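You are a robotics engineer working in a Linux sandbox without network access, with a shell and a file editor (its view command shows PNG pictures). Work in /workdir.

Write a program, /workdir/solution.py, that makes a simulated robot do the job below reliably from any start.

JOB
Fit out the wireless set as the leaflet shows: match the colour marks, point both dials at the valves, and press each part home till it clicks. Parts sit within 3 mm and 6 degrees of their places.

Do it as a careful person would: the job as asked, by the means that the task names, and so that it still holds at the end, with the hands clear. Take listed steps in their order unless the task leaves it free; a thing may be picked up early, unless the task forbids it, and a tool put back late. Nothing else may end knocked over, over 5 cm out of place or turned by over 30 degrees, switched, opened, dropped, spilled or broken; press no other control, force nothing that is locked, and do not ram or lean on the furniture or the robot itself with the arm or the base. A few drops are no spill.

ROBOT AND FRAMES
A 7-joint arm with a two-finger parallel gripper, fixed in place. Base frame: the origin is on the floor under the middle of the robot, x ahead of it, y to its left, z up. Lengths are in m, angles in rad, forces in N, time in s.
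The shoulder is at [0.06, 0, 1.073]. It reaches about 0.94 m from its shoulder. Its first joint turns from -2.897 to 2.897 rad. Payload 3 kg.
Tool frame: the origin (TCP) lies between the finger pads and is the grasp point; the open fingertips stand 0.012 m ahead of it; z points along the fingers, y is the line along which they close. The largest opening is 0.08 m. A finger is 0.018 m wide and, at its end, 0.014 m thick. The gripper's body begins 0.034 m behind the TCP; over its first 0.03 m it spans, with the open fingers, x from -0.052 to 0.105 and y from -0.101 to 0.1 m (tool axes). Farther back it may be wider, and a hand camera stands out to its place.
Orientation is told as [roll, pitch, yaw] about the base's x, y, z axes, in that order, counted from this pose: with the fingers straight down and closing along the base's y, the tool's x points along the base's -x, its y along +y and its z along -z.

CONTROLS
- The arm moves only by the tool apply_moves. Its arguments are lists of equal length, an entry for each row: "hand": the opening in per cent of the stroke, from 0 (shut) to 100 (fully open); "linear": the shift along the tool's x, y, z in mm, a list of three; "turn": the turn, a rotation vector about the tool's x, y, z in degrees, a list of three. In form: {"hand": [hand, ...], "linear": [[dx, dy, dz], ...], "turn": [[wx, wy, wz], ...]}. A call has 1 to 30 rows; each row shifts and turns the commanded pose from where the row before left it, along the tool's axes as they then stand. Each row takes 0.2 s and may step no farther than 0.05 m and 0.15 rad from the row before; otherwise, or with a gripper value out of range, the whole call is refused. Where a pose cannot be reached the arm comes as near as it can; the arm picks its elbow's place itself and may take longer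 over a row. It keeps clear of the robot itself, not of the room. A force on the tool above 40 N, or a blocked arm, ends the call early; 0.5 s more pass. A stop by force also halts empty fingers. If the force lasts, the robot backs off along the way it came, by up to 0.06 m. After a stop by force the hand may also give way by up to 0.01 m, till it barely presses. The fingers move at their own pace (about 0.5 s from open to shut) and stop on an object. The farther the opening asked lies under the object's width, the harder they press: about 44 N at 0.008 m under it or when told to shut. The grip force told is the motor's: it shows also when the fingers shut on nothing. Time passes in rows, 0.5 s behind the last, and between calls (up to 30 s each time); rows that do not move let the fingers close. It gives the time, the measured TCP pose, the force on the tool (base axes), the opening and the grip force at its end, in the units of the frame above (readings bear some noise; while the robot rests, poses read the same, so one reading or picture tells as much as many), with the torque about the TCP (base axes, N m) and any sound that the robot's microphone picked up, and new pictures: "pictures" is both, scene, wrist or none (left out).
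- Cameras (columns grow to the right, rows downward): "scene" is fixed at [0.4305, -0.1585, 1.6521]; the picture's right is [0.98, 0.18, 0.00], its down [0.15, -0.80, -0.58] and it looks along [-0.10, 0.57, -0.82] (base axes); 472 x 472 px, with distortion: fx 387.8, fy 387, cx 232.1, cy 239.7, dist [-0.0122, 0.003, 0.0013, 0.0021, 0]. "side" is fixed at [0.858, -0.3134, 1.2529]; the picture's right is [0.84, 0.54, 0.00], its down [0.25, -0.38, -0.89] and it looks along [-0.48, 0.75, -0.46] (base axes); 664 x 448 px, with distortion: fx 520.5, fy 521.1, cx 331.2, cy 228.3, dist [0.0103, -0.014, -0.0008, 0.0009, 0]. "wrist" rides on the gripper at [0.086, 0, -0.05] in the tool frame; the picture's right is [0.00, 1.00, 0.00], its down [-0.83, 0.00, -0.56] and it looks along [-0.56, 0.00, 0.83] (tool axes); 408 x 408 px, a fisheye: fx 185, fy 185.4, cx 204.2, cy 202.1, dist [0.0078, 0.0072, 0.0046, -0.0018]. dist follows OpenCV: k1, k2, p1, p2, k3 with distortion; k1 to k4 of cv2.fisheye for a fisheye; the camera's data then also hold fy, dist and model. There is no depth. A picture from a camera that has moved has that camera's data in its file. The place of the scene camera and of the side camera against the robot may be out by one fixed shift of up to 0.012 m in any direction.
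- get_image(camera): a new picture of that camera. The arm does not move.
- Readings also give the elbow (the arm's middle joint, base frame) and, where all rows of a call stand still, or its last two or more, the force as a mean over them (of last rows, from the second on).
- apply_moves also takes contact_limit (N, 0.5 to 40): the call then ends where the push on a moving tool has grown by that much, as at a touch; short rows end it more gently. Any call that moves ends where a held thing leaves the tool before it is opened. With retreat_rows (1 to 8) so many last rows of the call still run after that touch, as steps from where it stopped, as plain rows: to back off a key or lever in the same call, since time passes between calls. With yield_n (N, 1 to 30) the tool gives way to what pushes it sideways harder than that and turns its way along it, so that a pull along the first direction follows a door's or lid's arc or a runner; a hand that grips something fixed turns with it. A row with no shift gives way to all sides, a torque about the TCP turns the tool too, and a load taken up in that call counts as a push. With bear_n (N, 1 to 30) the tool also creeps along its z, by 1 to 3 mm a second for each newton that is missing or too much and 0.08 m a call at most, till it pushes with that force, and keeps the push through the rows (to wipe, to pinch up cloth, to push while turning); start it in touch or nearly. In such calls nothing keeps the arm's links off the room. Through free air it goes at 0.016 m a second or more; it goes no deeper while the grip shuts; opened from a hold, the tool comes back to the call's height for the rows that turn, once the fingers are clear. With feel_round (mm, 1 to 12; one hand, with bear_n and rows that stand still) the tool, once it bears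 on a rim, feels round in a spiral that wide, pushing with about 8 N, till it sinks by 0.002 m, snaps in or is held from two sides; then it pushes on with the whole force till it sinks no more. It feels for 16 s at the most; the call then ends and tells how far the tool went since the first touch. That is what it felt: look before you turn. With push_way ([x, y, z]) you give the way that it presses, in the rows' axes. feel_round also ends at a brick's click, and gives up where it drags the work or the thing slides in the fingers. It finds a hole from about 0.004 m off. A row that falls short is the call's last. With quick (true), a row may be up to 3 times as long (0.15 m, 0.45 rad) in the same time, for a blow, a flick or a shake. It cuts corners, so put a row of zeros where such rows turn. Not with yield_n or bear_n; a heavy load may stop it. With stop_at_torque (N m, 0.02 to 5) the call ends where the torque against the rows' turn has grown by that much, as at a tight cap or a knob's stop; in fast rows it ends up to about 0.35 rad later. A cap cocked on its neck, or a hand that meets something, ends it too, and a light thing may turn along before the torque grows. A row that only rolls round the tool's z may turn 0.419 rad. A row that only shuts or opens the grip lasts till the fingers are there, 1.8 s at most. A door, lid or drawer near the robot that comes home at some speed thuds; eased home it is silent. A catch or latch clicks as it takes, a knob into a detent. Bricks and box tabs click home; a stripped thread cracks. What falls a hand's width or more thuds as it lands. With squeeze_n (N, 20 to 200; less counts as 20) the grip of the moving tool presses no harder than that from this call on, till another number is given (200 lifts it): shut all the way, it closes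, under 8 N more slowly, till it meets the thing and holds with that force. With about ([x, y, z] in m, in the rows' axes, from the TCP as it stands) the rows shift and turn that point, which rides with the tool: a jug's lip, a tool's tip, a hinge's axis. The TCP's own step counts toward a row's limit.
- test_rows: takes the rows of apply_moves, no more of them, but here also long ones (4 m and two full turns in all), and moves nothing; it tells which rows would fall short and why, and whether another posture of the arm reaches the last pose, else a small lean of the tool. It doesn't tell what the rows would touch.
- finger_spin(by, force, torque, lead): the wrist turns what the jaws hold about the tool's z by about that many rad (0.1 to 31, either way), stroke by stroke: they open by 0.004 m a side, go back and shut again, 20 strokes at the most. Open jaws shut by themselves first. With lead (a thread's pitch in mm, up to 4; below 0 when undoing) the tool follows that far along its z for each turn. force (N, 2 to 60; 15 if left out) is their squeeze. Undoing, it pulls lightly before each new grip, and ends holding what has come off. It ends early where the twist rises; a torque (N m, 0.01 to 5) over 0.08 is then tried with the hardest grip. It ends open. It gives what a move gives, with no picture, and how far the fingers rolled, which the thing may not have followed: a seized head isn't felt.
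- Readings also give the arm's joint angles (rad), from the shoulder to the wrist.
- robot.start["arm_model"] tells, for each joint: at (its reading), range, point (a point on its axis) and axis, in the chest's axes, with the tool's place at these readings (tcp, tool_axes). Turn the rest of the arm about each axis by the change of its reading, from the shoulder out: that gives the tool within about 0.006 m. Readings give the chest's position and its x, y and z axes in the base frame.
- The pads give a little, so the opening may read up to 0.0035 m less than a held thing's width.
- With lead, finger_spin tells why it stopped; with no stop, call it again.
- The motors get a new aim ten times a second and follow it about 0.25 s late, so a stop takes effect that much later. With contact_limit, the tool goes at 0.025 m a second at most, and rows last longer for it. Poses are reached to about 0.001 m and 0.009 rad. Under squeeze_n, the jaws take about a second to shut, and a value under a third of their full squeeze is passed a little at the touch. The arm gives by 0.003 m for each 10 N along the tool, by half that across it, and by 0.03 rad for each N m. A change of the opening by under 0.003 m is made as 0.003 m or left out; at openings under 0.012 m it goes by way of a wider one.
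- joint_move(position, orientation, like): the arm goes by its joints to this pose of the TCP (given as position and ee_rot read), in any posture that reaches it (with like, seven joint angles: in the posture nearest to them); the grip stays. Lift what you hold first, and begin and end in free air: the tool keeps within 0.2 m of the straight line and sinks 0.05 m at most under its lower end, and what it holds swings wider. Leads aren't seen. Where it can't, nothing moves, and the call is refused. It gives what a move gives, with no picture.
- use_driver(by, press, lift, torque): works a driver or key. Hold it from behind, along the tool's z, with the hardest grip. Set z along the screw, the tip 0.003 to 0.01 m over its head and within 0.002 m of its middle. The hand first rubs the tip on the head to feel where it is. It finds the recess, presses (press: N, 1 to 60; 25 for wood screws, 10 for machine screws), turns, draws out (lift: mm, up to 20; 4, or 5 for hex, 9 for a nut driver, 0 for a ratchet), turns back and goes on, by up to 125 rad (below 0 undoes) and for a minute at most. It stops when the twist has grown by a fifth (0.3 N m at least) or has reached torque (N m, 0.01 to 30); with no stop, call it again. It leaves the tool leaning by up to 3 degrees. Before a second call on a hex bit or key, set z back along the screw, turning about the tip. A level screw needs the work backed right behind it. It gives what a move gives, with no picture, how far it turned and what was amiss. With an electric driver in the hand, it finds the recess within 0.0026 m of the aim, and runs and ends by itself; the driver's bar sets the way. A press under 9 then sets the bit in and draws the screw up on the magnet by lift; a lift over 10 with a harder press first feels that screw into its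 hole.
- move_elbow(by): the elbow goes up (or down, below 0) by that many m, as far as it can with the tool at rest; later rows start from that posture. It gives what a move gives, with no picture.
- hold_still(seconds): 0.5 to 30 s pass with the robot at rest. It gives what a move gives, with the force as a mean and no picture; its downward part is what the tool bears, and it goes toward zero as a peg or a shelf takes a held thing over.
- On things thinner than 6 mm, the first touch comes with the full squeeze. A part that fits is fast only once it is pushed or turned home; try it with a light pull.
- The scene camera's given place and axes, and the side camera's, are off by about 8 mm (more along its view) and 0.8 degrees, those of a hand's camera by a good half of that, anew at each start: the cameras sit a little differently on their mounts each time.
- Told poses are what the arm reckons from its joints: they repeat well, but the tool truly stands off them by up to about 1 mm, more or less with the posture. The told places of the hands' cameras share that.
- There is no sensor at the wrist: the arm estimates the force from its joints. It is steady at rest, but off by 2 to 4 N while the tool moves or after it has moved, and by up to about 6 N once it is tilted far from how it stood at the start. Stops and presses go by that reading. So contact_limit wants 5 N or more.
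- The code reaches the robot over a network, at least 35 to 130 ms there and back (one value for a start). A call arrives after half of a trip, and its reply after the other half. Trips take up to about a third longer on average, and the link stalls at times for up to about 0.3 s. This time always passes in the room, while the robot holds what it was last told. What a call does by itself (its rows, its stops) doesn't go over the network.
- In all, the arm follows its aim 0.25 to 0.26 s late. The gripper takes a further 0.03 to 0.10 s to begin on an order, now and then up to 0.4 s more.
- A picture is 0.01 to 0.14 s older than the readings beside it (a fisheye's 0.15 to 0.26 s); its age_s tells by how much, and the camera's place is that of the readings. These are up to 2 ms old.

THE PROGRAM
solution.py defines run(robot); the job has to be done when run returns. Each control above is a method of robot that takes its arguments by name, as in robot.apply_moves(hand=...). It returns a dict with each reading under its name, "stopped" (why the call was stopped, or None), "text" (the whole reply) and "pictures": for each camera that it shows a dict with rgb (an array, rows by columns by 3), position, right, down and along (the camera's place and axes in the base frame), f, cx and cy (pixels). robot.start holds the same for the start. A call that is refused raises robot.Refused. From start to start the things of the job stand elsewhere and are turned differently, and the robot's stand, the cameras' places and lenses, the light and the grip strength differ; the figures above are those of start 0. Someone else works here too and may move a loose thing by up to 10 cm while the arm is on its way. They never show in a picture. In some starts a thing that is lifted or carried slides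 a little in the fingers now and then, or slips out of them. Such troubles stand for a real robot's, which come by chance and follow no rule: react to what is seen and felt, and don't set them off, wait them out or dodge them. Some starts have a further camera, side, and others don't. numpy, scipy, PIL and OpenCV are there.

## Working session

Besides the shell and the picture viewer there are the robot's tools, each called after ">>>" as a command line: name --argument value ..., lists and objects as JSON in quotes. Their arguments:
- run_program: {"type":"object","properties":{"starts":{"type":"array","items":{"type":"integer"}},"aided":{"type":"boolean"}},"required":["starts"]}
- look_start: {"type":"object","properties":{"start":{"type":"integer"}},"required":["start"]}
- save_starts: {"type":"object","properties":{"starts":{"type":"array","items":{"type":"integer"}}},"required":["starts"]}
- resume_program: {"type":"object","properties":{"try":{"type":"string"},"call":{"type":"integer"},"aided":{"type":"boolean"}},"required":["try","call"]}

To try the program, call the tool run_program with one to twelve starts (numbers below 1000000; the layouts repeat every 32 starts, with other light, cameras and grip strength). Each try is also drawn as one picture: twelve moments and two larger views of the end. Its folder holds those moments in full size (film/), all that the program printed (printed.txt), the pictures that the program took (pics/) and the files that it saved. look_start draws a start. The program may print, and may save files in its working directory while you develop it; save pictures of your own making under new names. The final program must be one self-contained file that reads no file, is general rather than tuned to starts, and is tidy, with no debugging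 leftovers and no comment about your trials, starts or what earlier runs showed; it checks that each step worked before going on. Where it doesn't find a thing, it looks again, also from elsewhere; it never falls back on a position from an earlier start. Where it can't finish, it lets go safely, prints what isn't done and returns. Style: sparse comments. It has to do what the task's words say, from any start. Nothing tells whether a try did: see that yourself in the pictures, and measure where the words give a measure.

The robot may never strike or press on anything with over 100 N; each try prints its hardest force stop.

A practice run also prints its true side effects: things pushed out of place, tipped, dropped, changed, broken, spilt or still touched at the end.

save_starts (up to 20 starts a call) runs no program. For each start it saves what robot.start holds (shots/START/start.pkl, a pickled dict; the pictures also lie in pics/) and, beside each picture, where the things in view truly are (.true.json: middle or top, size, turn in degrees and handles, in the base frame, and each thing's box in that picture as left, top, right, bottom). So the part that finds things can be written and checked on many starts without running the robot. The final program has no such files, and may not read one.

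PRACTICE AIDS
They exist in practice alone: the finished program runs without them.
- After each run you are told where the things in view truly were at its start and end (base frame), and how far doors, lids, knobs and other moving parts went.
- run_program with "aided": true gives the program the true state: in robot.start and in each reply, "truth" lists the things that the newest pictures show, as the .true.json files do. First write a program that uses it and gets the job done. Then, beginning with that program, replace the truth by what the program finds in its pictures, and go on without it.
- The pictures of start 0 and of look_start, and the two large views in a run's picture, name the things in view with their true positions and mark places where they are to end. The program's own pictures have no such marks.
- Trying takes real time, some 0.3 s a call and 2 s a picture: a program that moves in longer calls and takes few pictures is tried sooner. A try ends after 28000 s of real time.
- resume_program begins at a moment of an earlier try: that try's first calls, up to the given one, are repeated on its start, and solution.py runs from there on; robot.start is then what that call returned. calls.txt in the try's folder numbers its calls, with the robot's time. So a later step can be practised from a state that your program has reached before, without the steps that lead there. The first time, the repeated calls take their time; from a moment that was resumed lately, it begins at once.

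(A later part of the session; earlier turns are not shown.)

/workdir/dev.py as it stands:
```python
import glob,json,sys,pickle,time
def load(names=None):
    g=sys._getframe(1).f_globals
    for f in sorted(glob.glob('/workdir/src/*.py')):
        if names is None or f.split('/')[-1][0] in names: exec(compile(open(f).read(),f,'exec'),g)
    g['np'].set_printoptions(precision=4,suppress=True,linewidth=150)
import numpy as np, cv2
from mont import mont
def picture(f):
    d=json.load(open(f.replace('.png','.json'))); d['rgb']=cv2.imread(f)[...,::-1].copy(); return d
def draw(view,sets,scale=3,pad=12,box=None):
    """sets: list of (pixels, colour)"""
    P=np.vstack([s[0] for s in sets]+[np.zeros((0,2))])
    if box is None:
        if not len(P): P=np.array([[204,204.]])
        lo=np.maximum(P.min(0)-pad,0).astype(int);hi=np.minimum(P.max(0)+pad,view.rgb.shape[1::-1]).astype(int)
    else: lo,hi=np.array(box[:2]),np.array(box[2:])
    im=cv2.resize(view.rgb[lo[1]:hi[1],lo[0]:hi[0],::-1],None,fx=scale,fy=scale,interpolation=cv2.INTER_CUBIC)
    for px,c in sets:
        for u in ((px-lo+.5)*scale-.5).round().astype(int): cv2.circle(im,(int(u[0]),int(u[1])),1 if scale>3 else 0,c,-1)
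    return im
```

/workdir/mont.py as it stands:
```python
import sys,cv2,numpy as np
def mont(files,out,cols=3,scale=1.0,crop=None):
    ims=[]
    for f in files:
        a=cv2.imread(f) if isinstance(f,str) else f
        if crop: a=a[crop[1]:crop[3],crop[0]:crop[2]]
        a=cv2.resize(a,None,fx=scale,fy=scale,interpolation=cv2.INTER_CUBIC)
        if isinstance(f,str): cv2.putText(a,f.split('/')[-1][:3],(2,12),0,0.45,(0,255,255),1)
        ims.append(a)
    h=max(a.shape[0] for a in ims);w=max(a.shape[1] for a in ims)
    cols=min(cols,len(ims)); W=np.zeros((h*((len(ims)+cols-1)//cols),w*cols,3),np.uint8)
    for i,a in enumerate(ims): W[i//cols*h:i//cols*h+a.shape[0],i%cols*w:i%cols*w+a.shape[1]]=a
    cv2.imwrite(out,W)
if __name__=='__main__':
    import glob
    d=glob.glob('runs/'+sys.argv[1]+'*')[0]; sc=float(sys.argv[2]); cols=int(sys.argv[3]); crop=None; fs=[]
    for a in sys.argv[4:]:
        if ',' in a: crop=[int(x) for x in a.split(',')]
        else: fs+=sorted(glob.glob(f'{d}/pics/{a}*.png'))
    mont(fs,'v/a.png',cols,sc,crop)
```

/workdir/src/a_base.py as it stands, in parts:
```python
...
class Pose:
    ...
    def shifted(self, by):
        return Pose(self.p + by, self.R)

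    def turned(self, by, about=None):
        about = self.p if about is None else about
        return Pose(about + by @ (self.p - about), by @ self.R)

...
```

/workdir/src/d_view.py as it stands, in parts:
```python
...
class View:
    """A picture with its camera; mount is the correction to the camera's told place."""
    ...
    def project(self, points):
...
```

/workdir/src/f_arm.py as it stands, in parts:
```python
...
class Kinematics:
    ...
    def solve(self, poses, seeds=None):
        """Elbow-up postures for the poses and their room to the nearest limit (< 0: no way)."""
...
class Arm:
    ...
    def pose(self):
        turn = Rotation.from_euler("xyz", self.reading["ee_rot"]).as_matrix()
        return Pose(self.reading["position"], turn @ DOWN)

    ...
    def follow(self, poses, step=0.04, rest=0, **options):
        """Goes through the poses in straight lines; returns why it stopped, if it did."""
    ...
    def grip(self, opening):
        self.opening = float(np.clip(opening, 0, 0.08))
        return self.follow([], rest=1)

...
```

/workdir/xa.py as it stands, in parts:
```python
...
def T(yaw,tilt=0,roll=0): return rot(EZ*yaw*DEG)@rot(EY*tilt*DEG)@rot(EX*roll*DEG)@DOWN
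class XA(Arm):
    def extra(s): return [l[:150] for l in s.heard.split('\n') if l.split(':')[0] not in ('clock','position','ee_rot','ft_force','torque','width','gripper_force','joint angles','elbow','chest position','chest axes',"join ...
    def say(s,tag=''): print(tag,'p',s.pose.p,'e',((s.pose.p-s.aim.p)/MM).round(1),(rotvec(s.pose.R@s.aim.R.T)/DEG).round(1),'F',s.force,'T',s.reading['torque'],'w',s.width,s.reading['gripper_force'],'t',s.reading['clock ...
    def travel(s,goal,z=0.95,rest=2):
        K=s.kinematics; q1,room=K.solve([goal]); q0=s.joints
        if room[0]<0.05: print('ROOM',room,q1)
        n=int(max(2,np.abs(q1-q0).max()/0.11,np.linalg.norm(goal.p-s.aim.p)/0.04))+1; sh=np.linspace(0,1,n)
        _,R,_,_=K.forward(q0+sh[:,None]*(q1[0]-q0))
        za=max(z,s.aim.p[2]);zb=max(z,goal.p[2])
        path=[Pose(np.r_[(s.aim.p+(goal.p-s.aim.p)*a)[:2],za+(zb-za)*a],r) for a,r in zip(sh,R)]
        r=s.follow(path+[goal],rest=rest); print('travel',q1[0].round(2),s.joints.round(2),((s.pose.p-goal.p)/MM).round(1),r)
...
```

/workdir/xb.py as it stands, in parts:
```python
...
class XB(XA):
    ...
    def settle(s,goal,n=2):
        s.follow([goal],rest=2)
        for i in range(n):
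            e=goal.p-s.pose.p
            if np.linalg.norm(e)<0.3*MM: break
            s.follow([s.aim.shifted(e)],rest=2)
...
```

>>> run_program --starts '[4]' --aided true

```text
start 4: the program ran to its end; ended at 119 s after 101 calls; force stops 0; side effects: none; picture: runs/011_start4/film.png
truly, at the start (base frame, m): silver valve middle [0.494, 0.475, 0.758], turned 55.0 degrees; blue valve middle [0.712, 0.398, 0.791], turned -108.0 degrees; silver valve middle [0.732, 0.461, 0.791], turned -108.0 degrees; orange valve middle [0.752, 0.524, 0.791], turned -108.0 degrees; silver valve middle [0.653, 0.452, 0.791], turned -108.0 degrees; red coil middle [0.786, -0.075, 0.748], turned 85.0 degrees; yellow coil middle [0.551, -0.037, 0.748], turned 81.0 degrees; green coil middle [0.845, -0.184, 0.748], turned -139.0 degrees; crystal detector middle [0.533, 0.103, 0.748], turned 77.0 degrees; white link plug middle [0.441, 0.134, 0.748], turned 114.0 degrees; white link plug middle [0.466, -0.122, 0.748], turned 24.0 degrees; tuning dial middle [0.468, 0.249, 0.752], turned 144.0 degrees; tuning dial middle [0.572, 0.215, 0.752], turned -53.0 degrees; small cream knob middle [0.569, 0.313, 0.75], turned 21.0 degrees; small cream knob middle [0.518, -0.186, 0.75], turned -177.0 degrees; small cream knob middle [0.537, -0.099, 0.75], turned 33.0 degrees
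truly, at the end (base frame, m): silver valve middle [0.494, 0.475, 0.758], turned 55.0 degrees; blue valve middle [0.83, 0.242, 0.824], turned -108.0 degrees; silver valve middle [0.732, 0.461, 0.791], turned -108.0 degrees; orange valve middle [0.752, 0.524, 0.791], turned -108.0 degrees; silver valve middle [0.653, 0.452, 0.791], turned -108.0 degrees; red coil middle [0.786, -0.075, 0.748], turned 85.0 degrees; yellow coil middle [0.551, -0.037, 0.748], turned 81.0 degrees; green coil middle [0.845, -0.184, 0.748], turned -139.0 degrees; crystal detector middle [0.533, 0.103, 0.748], turned 77.0 degrees; white link plug middle [0.764, 0.052, 0.8], turned 90.0 degrees; white link plug middle [0.466, -0.122, 0.748], turned 24.0 degrees; tuning dial middle [0.468, 0.249, 0.752], turned 144.0 degrees; tuning dial middle [0.692, 0.062, 0.794], turned -90.0 degrees; small cream knob middle [0.569, 0.313, 0.75], turned 21.0 degrees; small cream knob middle [0.518, -0.186, 0.75], turned -177.0 degrees; small cream knob middle [0.537, -0.099, 0.75], turned 33.0 degrees
```

```bash
cd /workdir && sed -e "s/'mean force[^']*'//" -e 's/T \[[^]]*\]//' runs/$(ls runs | tail -1)/log.txt
```

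```text
travel [ 0.35  0.64 -0.    1.87 -0.    0.63  0.35] [ 0.25  0.64  0.1   1.87 -0.1   0.64  0.41] [ 0.  -0.3 -0.2] None
fit [-0.8 -0.4  0. ] [ 0.   0.  -0.4] 0.8
travel [ 0.4   0.49 -0.    2.19 -0.    0.46  0.05] [ 0.22  0.49  0.16  2.19 -0.18  0.47  0.18] [-0.1 -0.1  0.3] None
grip p [0.571  0.2156 0.7605] e [ 0.1  0.3 -0.1] [-0.3  0.  -0.2] F [-0.1 -1.3  0.2]  w 0.0309 35.5 t 11.9 []
fit [0.1 0.9 0.4] [-1.1 -0.4  0.1] 0.48
rel [-0.3427 -0.0603 20.065 ]
travel [ 0.1   0.59 -0.    1.89 -0.    0.67  0.39] [ 0.08  0.58  0.02  1.89 -0.01  0.66  0.4 ] [-0.1 -0.3  0. ] None
press p [0.6914 0.062  0.8038] e [ 0.4 -0.8  0.8] [ 0.1 -0.2  0. ] F [1.  0.1 1. ]  w 0.0309 35.2 t 22.7 []
press p [0.6917 0.062  0.8037] e [ 0.7 -0.8  2.2] [ 0.1 -0.1 -0.1] F [ 0.3 -0.1  4.5]  w 0.0309 34.8 t 23.7 []
press p [0.6917 0.0623 0.8037] e [ 0.7 -0.5  3.7] [ 0.  -0.3 -0.1] F [ 0.8 -0.4  6.4]  w 0.0309 35.0 t 24.6 []
press p [0.6919 0.0622 0.8036] e [ 0.9 -0.6  5.1] [ 0.  -0.3 -0.1] F [-1.1 -1.3 10.4]  w 0.0309 35.2 t 25.6 []
press p [0.6919 0.0622 0.8036] e [ 1.1 -0.3  6.6] [ 0.  -0.3 -0.1] F [-2.2 -1.3 12.5]  w 0.0309 35.1 t 26.6 []
press p [0.692  0.0622 0.8035] e [ 1.6 -0.1  8. ] [ 0.1 -0.3 -0.1] F [-1.4 -0.3 15.4]  w 0.0309 35.2 t 27.6 []
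press p [0.6921 0.062  0.8035] e [ 1.7 -0.3  9.5] [ 0.1 -0.3 -0.1] F [-2.3 -0.2 17.6]  w 0.0309 35.0 t 28.6 []
press p [0.6921 0.062  0.8034] e [ 2.2 -0.2 10.9] [ 0.2 -0.5 -0.1] F [-4.5 -0.4 21.6]  w 0.0309 35.2 t 29.5 []
press p [0.6915 0.0618 0.8025] e [ 2.5 -0.3 11.5] [-0.  -0.5 -0.1] F [-3.5 -0.2 21. ]  w 0.0309 35.1 t 30.5 ['heard: snap']
relax p [0.6915 0.0617 0.8025] e [ 0.  -0.1  0. ] [ 0.  -0.3 -0.1] F [-0.4  0.9  1.1]  w 0.0309 35.1 t 31.5 []
[('tuning dial', [0.468, 0.249, 0.752], 144.0, 0), ('tuning dial', [0.692, 0.062, 0.794], -90.0, 0)]
travel [0.13 0.36 0.01 2.52 0.77 0.49 0.57] [-0.01  0.36  0.14  2.53  0.69  0.46  0.63] [-0.   0.3  0.7] None
fit [ 0.1 -0.5 -0. ] [0.  0.  0.3] 0.92
travel [0.03 0.41 0.   2.41 0.98 1.03 0.35] [-0.11  0.41  0.15  2.41  0.92  0.98  0.39] [0.5 0.2 0.1] None
pre p [0.4446 0.1244 0.757 ] e [0.5 0.1 0.1] [-0.1  0.1  0.2] F [1.5 1.  2.2]  w 0.0598 0.0 t 44.2 []
grip p [0.4446 0.1243 0.757 ] e [ 0.5 -0.   0.1] [-0.1  0.1  0.2] F [1.4 1.3 2.2]  w 0.0333 34.7 t 45.7 []
rel [ 3.9576  0.7598 18.6788]
fit [ 0.1 -0.5 -0.7] [-1.1 -0.2  0.5] 0.74
rel [ 3.1079  0.6241 18.7508]
ROOM [-0.1027] [[ 0.2402  0.866  -0.0036  1.3682 -0.717   1.1955  2.1796]]
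travel [ 0.24  0.87 -0.    1.37 -0.72  1.2   2.18] [ 0.44  0.89 -0.29  1.38 -0.49  1.12  2.08] [ 0.4  0.3 -0. ] None
over p [0.7622 0.0608 0.8283] e [ 0.2 -0.1 -0.1] [-0.1  0.1  0. ] F [-0.7 -1.1 -0.8]  w 0.0333 35.1 t 55.7 []
seat [0.7627 0.0613 0.8113]
press p [0.7624 0.0607 0.8267] e [ 0.4 -0.2 -0.2] [-0.1  0.1  0. ] F [-0.6 -0.7 -0.8]  w 0.0333 35.4 t 56.8 []
press p [0.7624 0.0608 0.8253] e [ 0.4 -0.1 -0.1] [-0.1  0.1  0. ] F [ 0.  -0.9 -0.9]  w 0.0333 34.9 t 57.7 []
press p [0.7625 0.0608 0.8236] e [ 0.5 -0.1 -0.3] [-0.1  0.1  0. ] F [ 0.  -0.6 -0.3]  w 0.0333 34.4 t 58.7 []
press p [0.7625 0.0606 0.8224] e [ 0.5 -0.3  0. ] [-0.1  0.1  0. ] F [ 0.4 -1.4 -0.1]  w 0.0333 34.9 t 59.7 []
press p [0.7632 0.0611 0.8211] e [1.2 0.2 0.2] [-0.1  0.1  0. ] F [ 2.4 -0.2  1.3]  w 0.0333 35.0 t 60.7 []
press p [0.7633 0.0609 0.8189] e [ 0.8  0.  -0.5] [-0.1  0.1  0. ] F [-0.2 -0.9  0.5]  w 0.0333 35.1 t 61.7 []
press p [0.7634 0.061  0.8177] e [ 0.9  0.1 -0.2] [-0.1  0.1  0. ] F [-0.5 -0.4  0.5]  w 0.0333 35.1 t 62.6 []
press p [0.7631 0.0606 0.8165] e [ 0.6 -0.3  0.1] [-0.   0.1  0. ] F [ 1.6  0.1 -0.2]  w 0.0333 35.1 t 63.6 []
press p [0.7633 0.0604 0.8143] e [ 0.5 -0.5 -0.6] [-0.1  0.1  0. ] F [1.1 0.2 0.8]  w 0.0333 34.9 t 64.6 []
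press p [0.7635 0.0605 0.8131] e [ 0.7 -0.4 -0.3] [-0.1  0.1  0. ] F [0.8 0.3 0.3]  w 0.0333 34.6 t 65.6 []
press p [0.7635 0.0605 0.8118] e [ 0.7 -0.4 -0.1] [-0.1  0.1  0. ] F [ 0.4 -0.7  0.1]  w 0.0333 35.3 t 66.5 []
press p [0.7638 0.0606 0.8116] e [ 1.  -0.3  1.2] [-0.3  0.1  0. ] F [ 0.2 -0.9  3.4]  w 0.0333 35.0 t 67.5 []
press p [0.7639 0.0603 0.8116] e [ 1.1 -0.6  2.7] [-0.3  0.1  0. ] F [ 0.3 -0.1  5. ]  w 0.0333 35.1 t 68.5 []
press p [0.7642 0.0606 0.8115] e [ 1.4 -0.3  4.1] [-0.3  0.1  0. ] F [-2.1 -0.9  7.6]  w 0.0333 35.1 t 69.5 []
press p [0.7641 0.0607 0.8114] e [1.7 0.  5.5] [-0.4 -0.1  0. ] F [-0.4 -1.4 10.8]  w 0.0333 34.7 t 70.5 []
press p [0.7641 0.0607 0.8113] e [1.7 0.  6.9] [-0.4  0.1 -0. ] F [-3.1 -0.4 13.3]  w 0.0333 34.8 t 71.5 []
press p [0.764  0.0608 0.8112] e [2.2 0.2 8.3] [-0.4 -0.2  0. ] F [-0.4 -0.7 16.1]  w 0.0333 34.6 t 72.4 []
press p [0.7638 0.061  0.8107] e [2.  0.4 9.3] [-0.1 -0.   0. ] F [-2.4  0.3 17. ]  w 0.0333 34.8 t 73.4 ['heard: snap']
relax p [0.7638 0.061  0.8107] e [0. 0. 0.] [ 0.1  0.2 -0. ] F [-3.1  2.  -2.2]  w 0.0333 35.3 t 74.5 []
[('white link plug', [0.764, 0.052, 0.8], 90.0, 0), ('white link plug', [0.466, -0.122, 0.748], 24.0, 90)]
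travel [ 0.54  0.79  0.    1.53  0.04  0.65 -0.19] [ 0.31  0.81  0.28  1.52 -0.27  0.67 -0.01] [ 0.2 -0.4 -0.6] None
fit [1.3 1.9 0. ] [0. 0. 0.] 0.5
travel [ 0.57  0.78 -0.01  1.54 -0.25  0.51  0.59] [ 0.52  0.78  0.05  1.54 -0.33  0.52  0.63] [ 0.1 -1.  -0.2] None
pre p [0.7133 0.4004 0.808 ] e [ 0.2 -1.1 -0.1] [-0.1 -0.1  0.1] F [0.2 1.  0.1]  w 0.0602 0.1 t 90.0 []
grip p [0.7133 0.4003 0.8081] e [ 0.2 -1.2 -0. ] [-0.1 -0.1  0.2] F [ 0.2  0.6 -0.1]  w 0.0381 34.9 t 91.5 []
rel [20.9366 -0.3222 56.8648]
fit [-2.2 -0.2  1.4] [-0.7  0.4  0. ] 0.64
rel [22.4782 -0.1323 54.7829]
travel [ 0.31  0.89 -0.    1.33 -0.07  0.57  0.19] [ 0.23  0.89  0.1   1.33 -0.21  0.57  0.26] [-0.  -0.8 -0.2] None
over p [0.8313 0.2422 0.8541] e [ 0.1 -0.  -0.3] [-0.  -0.1 -0.1] F [ 2.5  0.2 -1.7]  w 0.0381 35.2 t 99.7 []
seat [0.8313 0.2418 0.8402]
press p [0.8323 0.2416 0.8527] e [ 0.6 -0.6 -0.2] [-0.  -0.1 -0.1] F [ 0.8 -1.2 -1.6]  w 0.0381 35.3 t 100.8 []
press p [0.8324 0.2417 0.8515] e [ 0.7 -0.5  0.1] [-0.  -0.1 -0.1] F [ 1.5 -0.9 -0.4]  w 0.0381 35.0 t 101.8 []
press p [0.8323 0.2414 0.8502] e [ 0.3 -0.7  0.3] [-0.  -0.1 -0.1] F [ 1.1 -0.6 -2.1]  w 0.0381 35.0 t 102.7 []
press p [0.8319 0.2424 0.8494] e [-0.1  0.3  1. ] [-0.  -0.1 -0.1] F [-0.4  0.   1.9]  w 0.0381 34.8 t 103.7 []
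press p [0.8321 0.2423 0.849 ] e [0.1 0.2 2.1] [-0.  -0.  -0.1] F [-1.8  1.1  2.5]  w 0.0381 34.8 t 104.7 []
press p [0.8319 0.2425 0.8482] e [0.2 0.2 2.8] [-0.  -0.1 -0.1] F [-1.4  0.4  4.2]  w 0.0381 35.0 t 105.7 []
press p [0.8319 0.2425 0.8477] e [0.2 0.2 3.8] [-0.  -0.1 -0.1] F [-1.7  0.8  5.1]  w 0.0381 35.1 t 106.7 []
press p [0.8317 0.2425 0.8458] e [0.4 0.1 3.4] [-0.  -0.1 -0.1] F [-2.7  0.5  4.4]  w 0.0381 35.2 t 107.6 []
press p [0.8314 0.2424 0.8457] e [ 0.6 -0.1  4.8] [-0.  -0.4 -0.2] F [-0.3  0.3  6.7]  w 0.0381 35.0 t 108.6 []
press p [0.8316 0.2425 0.8453] e [ 0.8 -0.   5.9] [-0.  -0.3 -0.1] F [-3.3 -0.7  8.4]  w 0.0381 34.7 t 109.6 []
press p [0.8314 0.2422 0.8454] e [ 1.3 -0.2  7.5] [ 0.  -0.5 -0.1] F [-0.6 -0.3  9.4]  w 0.0381 35.1 t 110.6 []
press p [0.8313 0.2422 0.845 ] e [ 1.2 -0.2  8.6] [ 0.  -0.5 -0.1] F [-1.  -0.5 11.5]  w 0.0381 34.6 t 111.5 []
press p [0.8316 0.2424 0.8445] e [ 1.5 -0.   9.6] [ 0.  -0.5 -0.1] F [-1.3 -0.7 13.1]  w 0.0381 34.5 t 112.5 []
press p [0.8316 0.2424 0.8442] e [ 1.5 -0.  10.8] [ 0.  -0.5 -0.1] F [-2.3 -0.7 14.5]  w 0.0381 34.6 t 113.5 []
press p [0.8315 0.2424 0.844 ] e [ 1.8  0.1 12.1] [ 0.  -0.6 -0.1] F [-2.8 -1.  16.1]  w 0.0381 35.1 t 114.5 []
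press p [0.8317 0.2422 0.8403] e [2.6 0.1 9.9] [ 0.2 -0.7 -0.1] F [ 1.6  1.1 11.3]  w 0.0381 35.2 t 115.5 ['heard: snap']
relax p [0.832  0.2423 0.8402] e [ 0.3  0.1 -0.1] [-0.  -0.4 -0.1] F [-0.3  0.3 -0.8]  w 0.0381 35.0 t 116.5 []
[('blue valve', [0.83, 0.242, 0.824], -108.0, 0)]
```

```bash
cd /workdir && awk '$2>54 && $2<57.5 || $2>98 && $2<101 || $2>18 && $2<23' runs/011_start4/calls.txt; cat >> xb.py <<'EOF'
def resumed(robot,start=4,opening=0):
    robot.start['arm_model']=pickle.load(open('/workdir/shots/%d/start.pkl'%start,'rb'))['arm_model']
    x=XB(robot); x.opening=opening; return x
def capture(x,home,depth,offs):
    for o in offs:
        g=home.shifted(np.array([o[0],o[1],0])*MM).turned(rot(EZ*o[2]*DEG),home(np.array(o[3:] or (0,0,0))*MM))
        x.settle(g); p0=x.pose.p
        x.follow([x.aim.shifted(-EZ*depth*MM)],step=.002,rest=2)
        print(o,'from',((p0-home.p)/MM).round(1),'to',((x.pose.p-home.p)/MM).round(1),x.force,x.extra()[1:])
        x.follow([x.aim.shifted(EZ*depth*MM)],step=.005)
EOF
cat > solution.py <<'EOF'
import sys; sys.path.insert(0,'/workdir')
from xb import *
sys.stdout=open('log.txt','w',buffering=1)
def run(robot):
    x=resumed(robot); home=Pose((0.7637,0.0606,0.8283),x.pose.R)
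    capture(x,home,20,[(0,0,0),(1,0,0),(2,0,0),(3,0,0),(-1,0,0),(-2,0,0),(-3,0,0),(0,1,0),(0,2,0),(0,3,0),(0,-1,0),(0,-2,0),(0,-3,0),(0,0,4,3,0,19),(0,0,8,3,0,19),(0,0,-12,3,0,19),(0,0,0)])
EOF
```

```text
12 18.7 s apply_moves
13 19.9 s apply_moves
14 21.7 s apply_moves
15 22.7 s apply_moves
40 54.5 s apply_moves
41 55.7 s apply_moves
42 55.8 s get_image
43 56.8 s apply_moves
78 98.5 s apply_moves
79 99.7 s apply_moves
80 99.8 s get_image
81 100.8 s apply_moves
```

>>> resume_program --try "runs/011_start4" --call 41

```text
start 4: the program ran to its end; ended at 194 s after 82 calls; force stops 0; side effects: tsf link4 is still touched; picture: runs/012_start4/film.png
truly, at the start (base frame, m): silver valve middle [0.494, 0.475, 0.758], turned 55.0 degrees; blue valve middle [0.712, 0.398, 0.791], turned -108.0 degrees; silver valve middle [0.732, 0.461, 0.791], turned -108.0 degrees; orange valve middle [0.752, 0.524, 0.791], turned -108.0 degrees; silver valve middle [0.653, 0.452, 0.791], turned -108.0 degrees; red coil middle [0.786, -0.075, 0.748], turned 85.0 degrees; yellow coil middle [0.551, -0.037, 0.748], turned 81.0 degrees; green coil middle [0.845, -0.184, 0.748], turned -139.0 degrees; crystal detector middle [0.533, 0.103, 0.748], turned 77.0 degrees; white link plug middle [0.441, 0.134, 0.748], turned 114.0 degrees; white link plug middle [0.466, -0.122, 0.748], turned 24.0 degrees; tuning dial middle [0.468, 0.249, 0.752], turned 144.0 degrees; tuning dial middle [0.572, 0.215, 0.752], turned -53.0 degrees; small cream knob middle [0.569, 0.313, 0.75], turned 21.0 degrees; small cream knob middle [0.518, -0.186, 0.75], turned -177.0 degrees; small cream knob middle [0.537, -0.099, 0.75], turned 33.0 degrees
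truly, at the end (base frame, m): silver valve middle [0.494, 0.475, 0.758], turned 55.0 degrees; blue valve middle [0.712, 0.398, 0.791], turned -108.0 degrees; silver valve middle [0.732, 0.461, 0.791], turned -108.0 degrees; orange valve middle [0.752, 0.524, 0.791], turned -108.0 degrees; silver valve middle [0.653, 0.452, 0.791], turned -108.0 degrees; red coil middle [0.786, -0.075, 0.748], turned 85.0 degrees; yellow coil middle [0.551, -0.037, 0.748], turned 81.0 degrees; green coil middle [0.845, -0.184, 0.748], turned -139.0 degrees; crystal detector middle [0.533, 0.103, 0.748], turned 77.0 degrees; white link plug middle [0.763, 0.052, 0.812], turned 91.0 degrees; white link plug middle [0.466, -0.122, 0.748], turned 24.0 degrees; tuning dial middle [0.468, 0.249, 0.752], turned 144.0 degrees; tuning dial middle [0.691, 0.061, 0.806], turned -90.0 degrees; small cream knob middle [0.569, 0.313, 0.75], turned 21.0 degrees; small cream knob middle [0.518, -0.186, 0.75], turned -177.0 degrees; small cream knob middle [0.537, -0.099, 0.75], turned 33.0 degrees
```

```bash
cd /workdir && cat runs/$(ls runs | tail -1)/log.txt; cat > solution.py <<'EOF'
import sys; sys.path.insert(0,'/workdir')
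from xb import *
sys.stdout=open('log.txt','w',buffering=1)
def run(robot):
    x=resumed(robot); home=Pose((0.8315,0.2424,0.8541),x.pose.R)
    capture(x,home,15,[(0,0,0),(1,0,0),(2,0,0),(3,0,0),(4,0,0),(-1,0,0),(-2,0,0),(-3,0,0),(0,1,0),(0,2,0),(0,3,0),(0,-2,0),(0,-3,0),(0,0,0)])
EOF
```

```text
(0, 0, 0) from [-0.1  0.  -0.2] to [  0.8   0.3 -16.6] [-1.5 -2.2  6.3] []
(1, 0, 0) from [-0.1 -0.2  0.4] to [  0.7   0.2 -16.6] [-4.3 -3.   6.2] []
(2, 0, 0) from [ 1.7  0.1 -0.5] to [ 2.4  0.9 -6. ] [-9.4 -1.4 26.3] []
(3, 0, 0) from [2.6 0.  0.4] to [ 4.   0.2 -6. ] [-9.2 -2.2 27.6] []
(-1, 0, 0) from [-0.8 -0.1 -0.3] to [ -0.3   0.4 -16.7] [ 1.  -1.3  6.6] []
(-2, 0, 0) from [-1.8 -0.3  0.2] to [ -0.9  -0.1 -16.7] [-0.2  0.6  4.9] []
(-3, 0, 0) from [-3.5  0.4  0.1] to [-2.5  1.  -5.9] [-9.  -1.7 29.2] []
(0, 1, 0) from [0.2 0.8 0.1] to [ -1.    0.1 -17.7] [-7.3 -1.6  6.2] ['heard: snap']
(0, 2, 0) from [ 0.2  2.3 -0.3] to [  1.1  -3.  -16.6] [ -2.6  -2.6 -14.4] []
(0, 3, 0) from [0.  0.7 0.6] to [  0.3  -1.5 -16.9] [ -1.2 -10.6  -9.2] []
(0, -1, 0) from [ 0.5 -1.1 -0.4] to [ -0.1  -6.2 -16.6] [-3.1 -3.4 -8. ] []
(0, -2, 0) from [ 0.4 -2.6 -0.1] to [  0.8  -7.3 -16.4] [ -0.8  -5.9 -10.1] []
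(0, -3, 0) from [-0.5 -4.2  0.8] to [  0.2  -9.1 -15.9] [-1.8 -7.  -9.1] []
(0, 0, 4, 3, 0, 19) from [-0.5 -1.3  0.5] to [  0.1  -1.7 -16. ] [ 1.4 -9.6 -6.3] []
(0, 0, 8, 3, 0, 19) from [-0.8 -1.5  0. ] to [ -0.1  -5.5 -15.4] [-0.8 -9.8 -4.5] []
(0, 0, -12, 3, 0, 19) from [ 2.3 -0.2 -0.3] to [  2.4  -2.1 -14.1] [ -4.9 -11.5  -1.7] []
(0, 0, 0) from [ 0.1 -1.8  0.2] to [  0.2  -5.6 -12.4] [-5.4 -6.5  0.5] []
```

>>> resume_program --try "runs/011_start4" --call 79

```text
start 4: the program ran to its end; ended at 201 s after 67 calls; force stops 0; side effects: tsf valve1 is still touched; picture: runs/013_start4/film.png
truly, at the start (base frame, m): silver valve middle [0.494, 0.475, 0.758], turned 55.0 degrees; blue valve middle [0.712, 0.398, 0.791], turned -108.0 degrees; silver valve middle [0.732, 0.461, 0.791], turned -108.0 degrees; orange valve middle [0.752, 0.524, 0.791], turned -108.0 degrees; silver valve middle [0.653, 0.452, 0.791], turned -108.0 degrees; red coil middle [0.786, -0.075, 0.748], turned 85.0 degrees; yellow coil middle [0.551, -0.037, 0.748], turned 81.0 degrees; green coil middle [0.845, -0.184, 0.748], turned -139.0 degrees; crystal detector middle [0.533, 0.103, 0.748], turned 77.0 degrees; white link plug middle [0.441, 0.134, 0.748], turned 114.0 degrees; white link plug middle [0.466, -0.122, 0.748], turned 24.0 degrees; tuning dial middle [0.468, 0.249, 0.752], turned 144.0 degrees; tuning dial middle [0.572, 0.215, 0.752], turned -53.0 degrees; small cream knob middle [0.569, 0.313, 0.75], turned 21.0 degrees; small cream knob middle [0.518, -0.186, 0.75], turned -177.0 degrees; small cream knob middle [0.537, -0.099, 0.75], turned 33.0 degrees
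truly, at the end (base frame, m): silver valve middle [0.494, 0.475, 0.758], turned 55.0 degrees; blue valve middle [0.824, 0.241, 0.837], turned -106.0 degrees; silver valve middle [0.732, 0.461, 0.791], turned -108.0 degrees; orange valve middle [0.752, 0.524, 0.791], turned -108.0 degrees; silver valve middle [0.653, 0.452, 0.791], turned -108.0 degrees; red coil middle [0.786, -0.075, 0.748], turned 85.0 degrees; yellow coil middle [0.551, -0.037, 0.748], turned 81.0 degrees; green coil middle [0.845, -0.184, 0.748], turned -139.0 degrees; crystal detector middle [0.533, 0.103, 0.748], turned 77.0 degrees; white link plug middle [0.764, 0.052, 0.8], turned 90.0 degrees; white link plug middle [0.466, -0.122, 0.748], turned 24.0 degrees; tuning dial middle [0.468, 0.249, 0.752], turned 144.0 degrees; tuning dial middle [0.692, 0.062, 0.794], turned -90.0 degrees; small cream knob middle [0.569, 0.313, 0.75], turned 21.0 degrees; small cream knob middle [0.518, -0.186, 0.75], turned -177.0 degrees; small cream knob middle [0.537, -0.099, 0.75], turned 33.0 degrees
```

```bash
cd /workdir && cat runs/$(ls runs | tail -1)/log.txt
```

```text
(0, 0, 0) from [ 0.   0.  -0.2] to [-0.1  0.  -8.6] [-3.4 -0.7  7.3] []
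(1, 0, 0) from [ 1.2  0.2 -0.4] to [ 1.5  0.4 -8.7] [-1.8 -2.3  8.8] []
(2, 0, 0) from [ 1.9  0.2 -0.2] to [ 2.   0.2 -8.8] [-2.7 -1.8  9.8] []
(3, 0, 0) from [3.4 0.1 0.3] to [ 3.2  0.3 -9. ] [0.3 0.6 8. ] []
(4, 0, 0) from [ 4.5 -0.2  0.1] to [ 4.1  0.5 -9.1] [-2.2  1.2  9.9] []
(-1, 0, 0) from [-0.5 -0.2  0. ] to [ 2.6  0.3 -3.9] [ 1.5  0.6 16.4] []
(-2, 0, 0) from [-1.8 -0.5  0. ] to [-0.2 -0.4 -3.3] [ 2.3  0.1 15.2] []
(-3, 0, 0) from [-3.2  0.5  0.2] to [-1.5 -0.8 -3.1] [ 0.3  0.7 16.2] []
(0, 1, 0) from [0.3 0.6 0.8] to [ 2.6  0.6 -3.8] [ 0.8  0.3 13.8] []
(0, 2, 0) from [0.  1.7 0. ] to [ 2.5  1.8 -3.2] [ 0.3  0.3 15.6] []
(0, 3, 0) from [0.3 2.6 0.6] to [ 2.4  2.8 -3.2] [-0.3 -1.8 15.4] []
(0, -2, 0) from [-0.3 -1.9  0.4] to [ 1.3 -0.8 -3.6] [ 2.  -0.5 16. ] []
(0, -3, 0) from [ 0.1 -3.9 -0.6] to [ 2.1 -2.6 -3.4] [-0.3  2.8 15.8] []
(0, 0, 0) from [-0.3  0.4 -0.8] to [ 2.   0.5 -4.1] [ 0.6 -1.2 14. ] []
```

View /workdir/runs/012_start4/film.png

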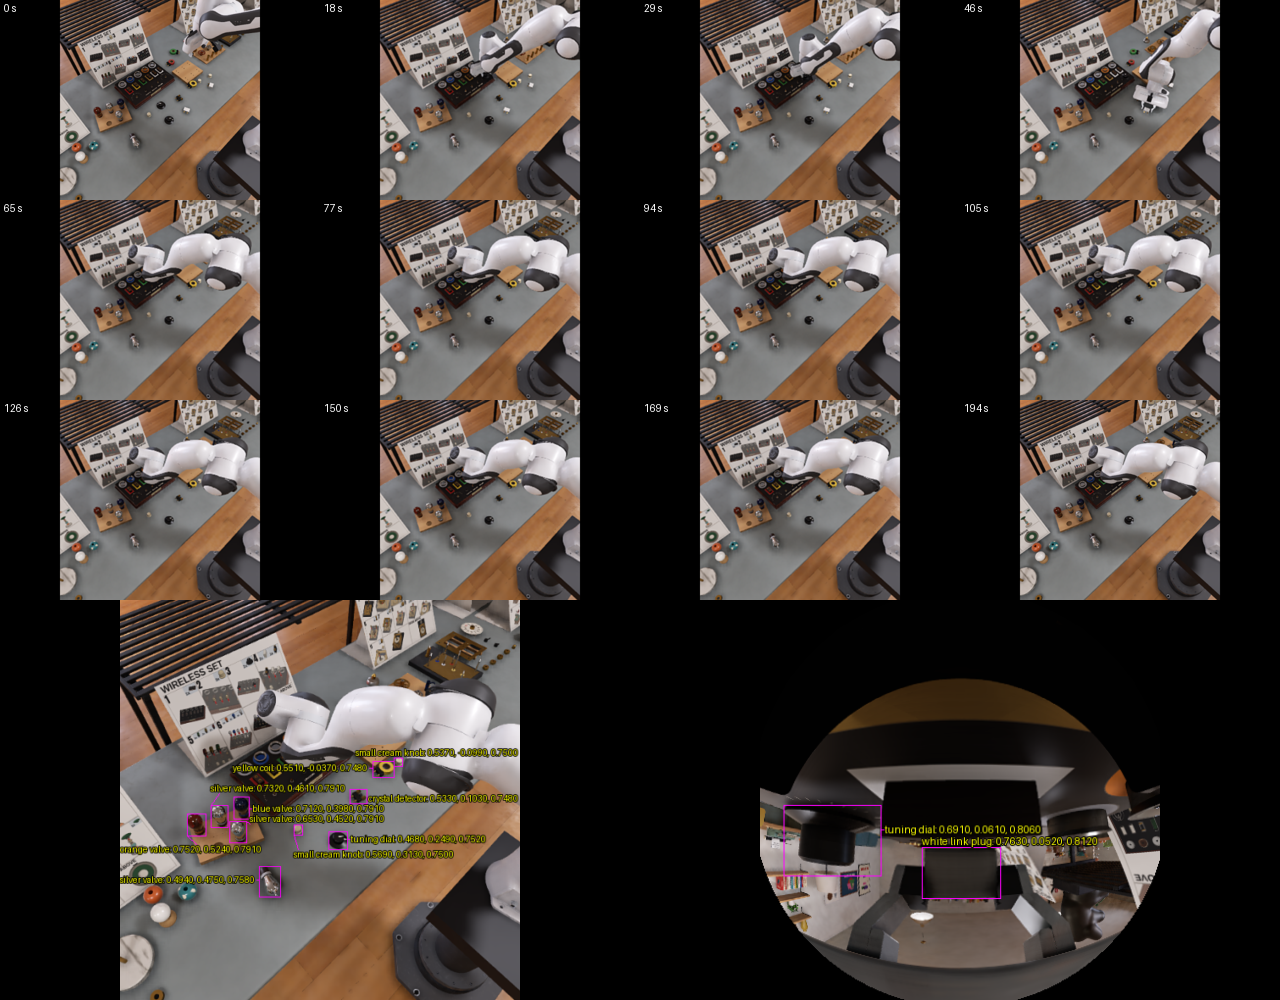

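```bash
cd /workdir && cat > solution.py <<'EOF'
import sys; sys.path.insert(0,'/workdir')
from xb import *
sys.stdout=open('log.txt','w',buffering=1)
def run(robot):
    x=XB(robot); c=View(robot.start['pictures']['side']).pose; print(c.p,c.R)
    p=c((0,0,.45)); print(p); out=[]
    a=c.R[:,2]; yaw=np.arctan2(a[1],a[0])/DEG; dip=np.arcsin(-a[2])/DEG
    for R,o in [(T(yaw,-dip),.08),(T(yaw,-dip),.033),(rot(EZ*yaw*DEG)@rot(EY*dip*DEG)@T(90),.08),(rot(EZ*yaw*DEG)@rot(EY*dip*DEG)@T(0),.033),(rot(EZ*yaw*DEG)@rot(EY*dip*DEG)@T(0),.0),(rot(EZ*yaw*DEG)@rot(EY*dip*DEG)@T(180),.08),(rot(EZ*yaw*DEG)@rot(EY*dip*DEG)@T(-90),.08),(T(yaw,80),.08),(T(yaw+180,-80),.08)]:
        g=Pose(p+R[:,2]*.07,R); q,room=x.kinematics.solve([g]); print(room)
        if room[0]<0: continue
        x.travel(g,g.p[2]); x.grip(o); x.say(); pic=robot.get_image(camera='side')['pictures']['side']; out.append((pic,x.pose.p,x.pose.R,x.width,x.joints))
    pickle.dump(out,open('/workdir/hand.pkl','wb'))
EOF
```

```text
(no output)
```

>>> run_program --starts '[4]' --aided true

```text
start 4: the program ran to its end; ended at 44 s after 25 calls; force stops 0; side effects: none; picture: runs/014_start4/film.png
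truly, at the start (base frame, m): silver valve middle [0.494, 0.475, 0.758], turned 55.0 degrees; blue valve middle [0.712, 0.398, 0.791], turned -108.0 degrees; silver valve middle [0.732, 0.461, 0.791], turned -108.0 degrees; orange valve middle [0.752, 0.524, 0.791], turned -108.0 degrees; silver valve middle [0.653, 0.452, 0.791], turned -108.0 degrees; red coil middle [0.786, -0.075, 0.748], turned 85.0 degrees; yellow coil middle [0.551, -0.037, 0.748], turned 81.0 degrees; green coil middle [0.845, -0.184, 0.748], turned -139.0 degrees; crystal detector middle [0.533, 0.103, 0.748], turned 77.0 degrees; white link plug middle [0.441, 0.134, 0.748], turned 114.0 degrees; white link plug middle [0.466, -0.122, 0.748], turned 24.0 degrees; tuning dial middle [0.468, 0.249, 0.752], turned 144.0 degrees; tuning dial middle [0.572, 0.215, 0.752], turned -53.0 degrees; small cream knob middle [0.569, 0.313, 0.75], turned 21.0 degrees; small cream knob middle [0.518, -0.186, 0.75], turned -177.0 degrees; small cream knob middle [0.537, -0.099, 0.75], turned 33.0 degrees
truly, at the end (base frame, m): silver valve middle [0.494, 0.475, 0.758], turned 55.0 degrees; blue valve middle [0.712, 0.398, 0.791], turned -108.0 degrees; silver valve middle [0.732, 0.461, 0.791], turned -108.0 degrees; orange valve middle [0.752, 0.524, 0.791], turned -108.0 degrees; silver valve middle [0.653, 0.452, 0.791], turned -108.0 degrees; red coil middle [0.786, -0.075, 0.748], turned 85.0 degrees; yellow coil middle [0.551, -0.037, 0.748], turned 81.0 degrees; green coil middle [0.845, -0.184, 0.748], turned -139.0 degrees; crystal detector middle [0.533, 0.103, 0.748], turned 77.0 degrees; white link plug middle [0.441, 0.134, 0.748], turned 114.0 degrees; white link plug middle [0.466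, -0.122, 0.748], turned 24.0 degrees; tuning dial middle [0.468, 0.249, 0.752], turned 144.0 degrees; tuning dial middle [0.572, 0.215, 0.752], turned -53.0 degrees; small cream knob middle [0.569, 0.313, 0.75], turned 21.0 degrees; small cream knob middle [0.518, -0.186, 0.75], turned -177.0 degrees; small cream knob middle [0.537, -0.099, 0.75], turned 33.0 degrees
```

```bash
cd /workdir && cut -c1-120 runs/$(ls runs | tail -1)/log.txt; python3 -c "
from dev import *
mont([a[0]['rgb'][...,::-1].copy() for a in pickle.load(open('hand.pkl','rb'))],'v/a.png',3,1.0)"
```

```text
[ 0.1852 -0.6611  1.1238] [[ 0.8943 -0.1307  0.428 ]
 [-0.4475 -0.2611  0.8553]
 [-0.     -0.9564 -0.292 ]]
[ 0.3778 -0.2762  0.9924]
[0.4452]
travel [-0.75 -0.09  0.    2.59  0.41  0.77 -2.17] [-0.05 -0.12 -0.7   2.6   0.3   0.75 -2.09] [-0.  -0.1 -0.3] None
 p [ 0.387  -0.258   0.9252] e [ 0.1 -0.1 -0.3] [ 0.1  0.1 -0.1] F [0.  0.4 0.4] T [-0.17, -0.02, -0.01] w 0.0799 0.1 t 
[0.4452]
travel [-0.75 -0.09  0.    2.59  0.41  0.77 -2.17] [-0.05 -0.12 -0.7   2.6   0.3   0.75 -2.09] [-0.  -0.1 -0.3] None
 p [ 0.3869 -0.258   0.9252] e [-0.  -0.1 -0.3] [ 0.1  0.1 -0.1] F [-0.5  1.8  0.2] T [-0.24, -0.21, -0.15] w 0.033 0.0 
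[0.3842]
travel [-0.71 -0.12 -0.    2.65 -0.53  0.6  -2.95] [-0.09 -0.14 -0.63  2.64 -0.64  0.64 -2.87] [ 0.4 -0.3 -0.1] None
 p [ 0.3691 -0.2948  0.9253] e [ 0.4 -0.3 -0.2] [ 0.3 -0.  -0.2] F [ 1.  -1.1  0. ] T [0.01, 0.1, 0.0] w 0.0796 0.1 t 15
[0.384]
travel [-0.71 -0.12 -0.    2.65 -0.53  0.6  -1.38] [-0.21 -0.13 -0.5   2.64 -0.62  0.64 -1.32] [ 0.2 -0.2  0.2] None
 p [ 0.3689 -0.2947  0.9257] e [ 0.2 -0.2  0.2] [0.  0.2 0.1] F [ 2.1 -0.1 -1. ] T [-0.05, 0.17, -0.19] w 0.0326 0.1 t 2
[0.384]
travel [-0.71 -0.12 -0.    2.65 -0.53  0.6  -1.38] [-0.21 -0.13 -0.5   2.64 -0.62  0.64 -1.32] [ 0.2 -0.2  0.1] None
 p [ 0.3689 -0.2947  0.9257] e [ 0.2 -0.2  0.2] [ 0.1  0.2 -0.1] F [ 2.2 -0.3 -1.1] T [-0.03, 0.17, -0.19] w 0.0 27.1 t 
[0.3154]
travel [-0.71 -0.12 -0.    2.65 -0.53  0.6   1.76] [-0.43 -0.12 -0.28  2.65 -0.58  0.62  1.8 ] [ 0.4 -0.6 -0.2] None
 p [ 0.3691 -0.2951  0.9253] e [ 0.4 -0.6 -0.2] [-0.   0.1  0.1] F [-0.5 -0.4  0.5] T [0.03, -0.03, -0.13] w 0.0799 0.0 
[0.3839]
travel [-0.71 -0.12 -0.    2.65 -0.53  0.6   0.19] [-0.34 -0.12 -0.38  2.64 -0.6   0.62  0.24] [ 0.3 -0.1 -0.4] None
 p [ 0.369  -0.2946  0.9251] e [ 0.3 -0.1 -0.4] [-0.1  0.2 -0. ] F [ 0.7  0.  -1.3] T [-0.2, 0.07, -0.15] w 0.0799 0.0 t
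[0.4767]
travel [-0.41  0.06 -0.    2.56 -1.44  1.44 -0.52] [-0.22  0.06 -0.2   2.56 -1.44  1.43 -0.53] [ 0.4 -0.   0.2] None
 p [ 0.3473 -0.3379  0.9805] e [ 0.4 -0.   0.3] [ 0.1 -0.1  0.1] F [-0.5 -1.8  1. ] T [0.07, 0.07, -0.06] w 0.0799 0.1 t
[-0.0184]
```

View /workdir/v/a.png

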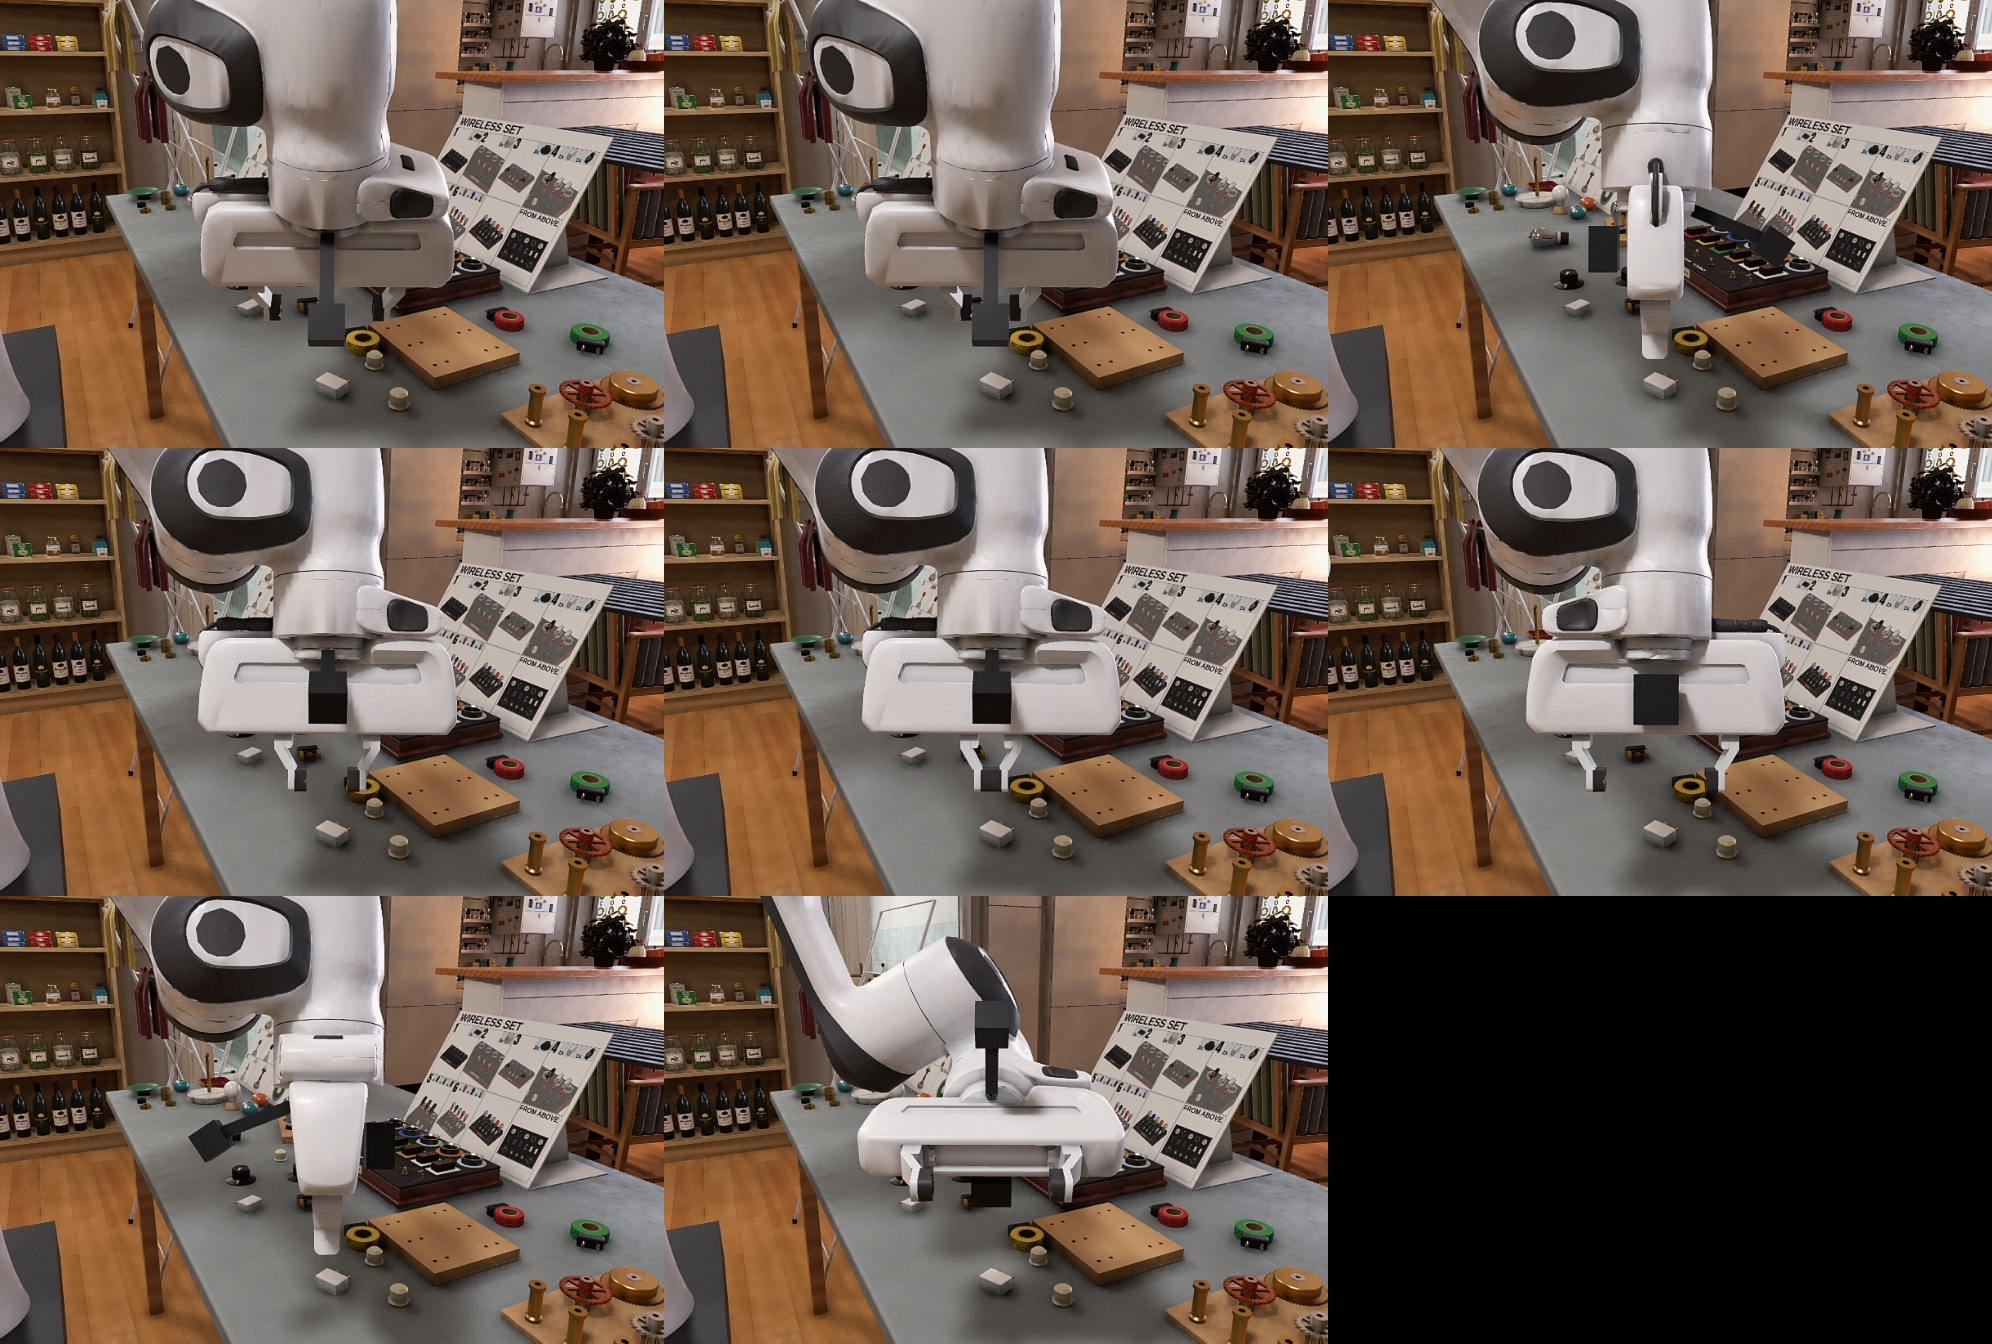

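```bash
cd /workdir && cat > t4.py <<'EOF'
from dev import *
load('abcd')
H=pickle.load(open('hand.pkl','rb')); ims=[]
def grid(k,ax,off,lo=-130,hi=130):
    pic,p,R,w,q=H[k]; v=View(pic); T=Pose(p,R); s=3
    a=np.arange(lo*s,hi*s)/s; z=np.arange(-210*s,25*s)/s
    P=np.zeros((len(z),len(a),3)); P[...,ax]=a[None]; P[...,2]=z[:,None]; P[...,1-ax]=off
    im=cv2.remap(v.rgb[...,::-1],v.project(T(P*MM)).astype(np.float32),None,cv2.INTER_CUBIC); im=(255*(im/255.)**.7).astype(np.uint8); o=im.copy()
    for t in range(lo,hi,10): cv2.line(o,((t-lo)*s,0),((t-lo)*s,999),(0,255,0) if t%50 else (0,0,255),1)
    for t in range(-210,25,10): cv2.line(o,(0,(t+210)*s),(999,(t+210)*s),(0,255,0) if t%50 else (0,0,255),1)
    ims.append(cv2.addWeighted(im,.7,o,.3,0))
grid(2,0,0); grid(6,0,0); grid(3,1,0); grid(5,1,0)
mont(ims,'v/a.png',2)
EOF
python3 t4.py
```

```text
(no output)
```

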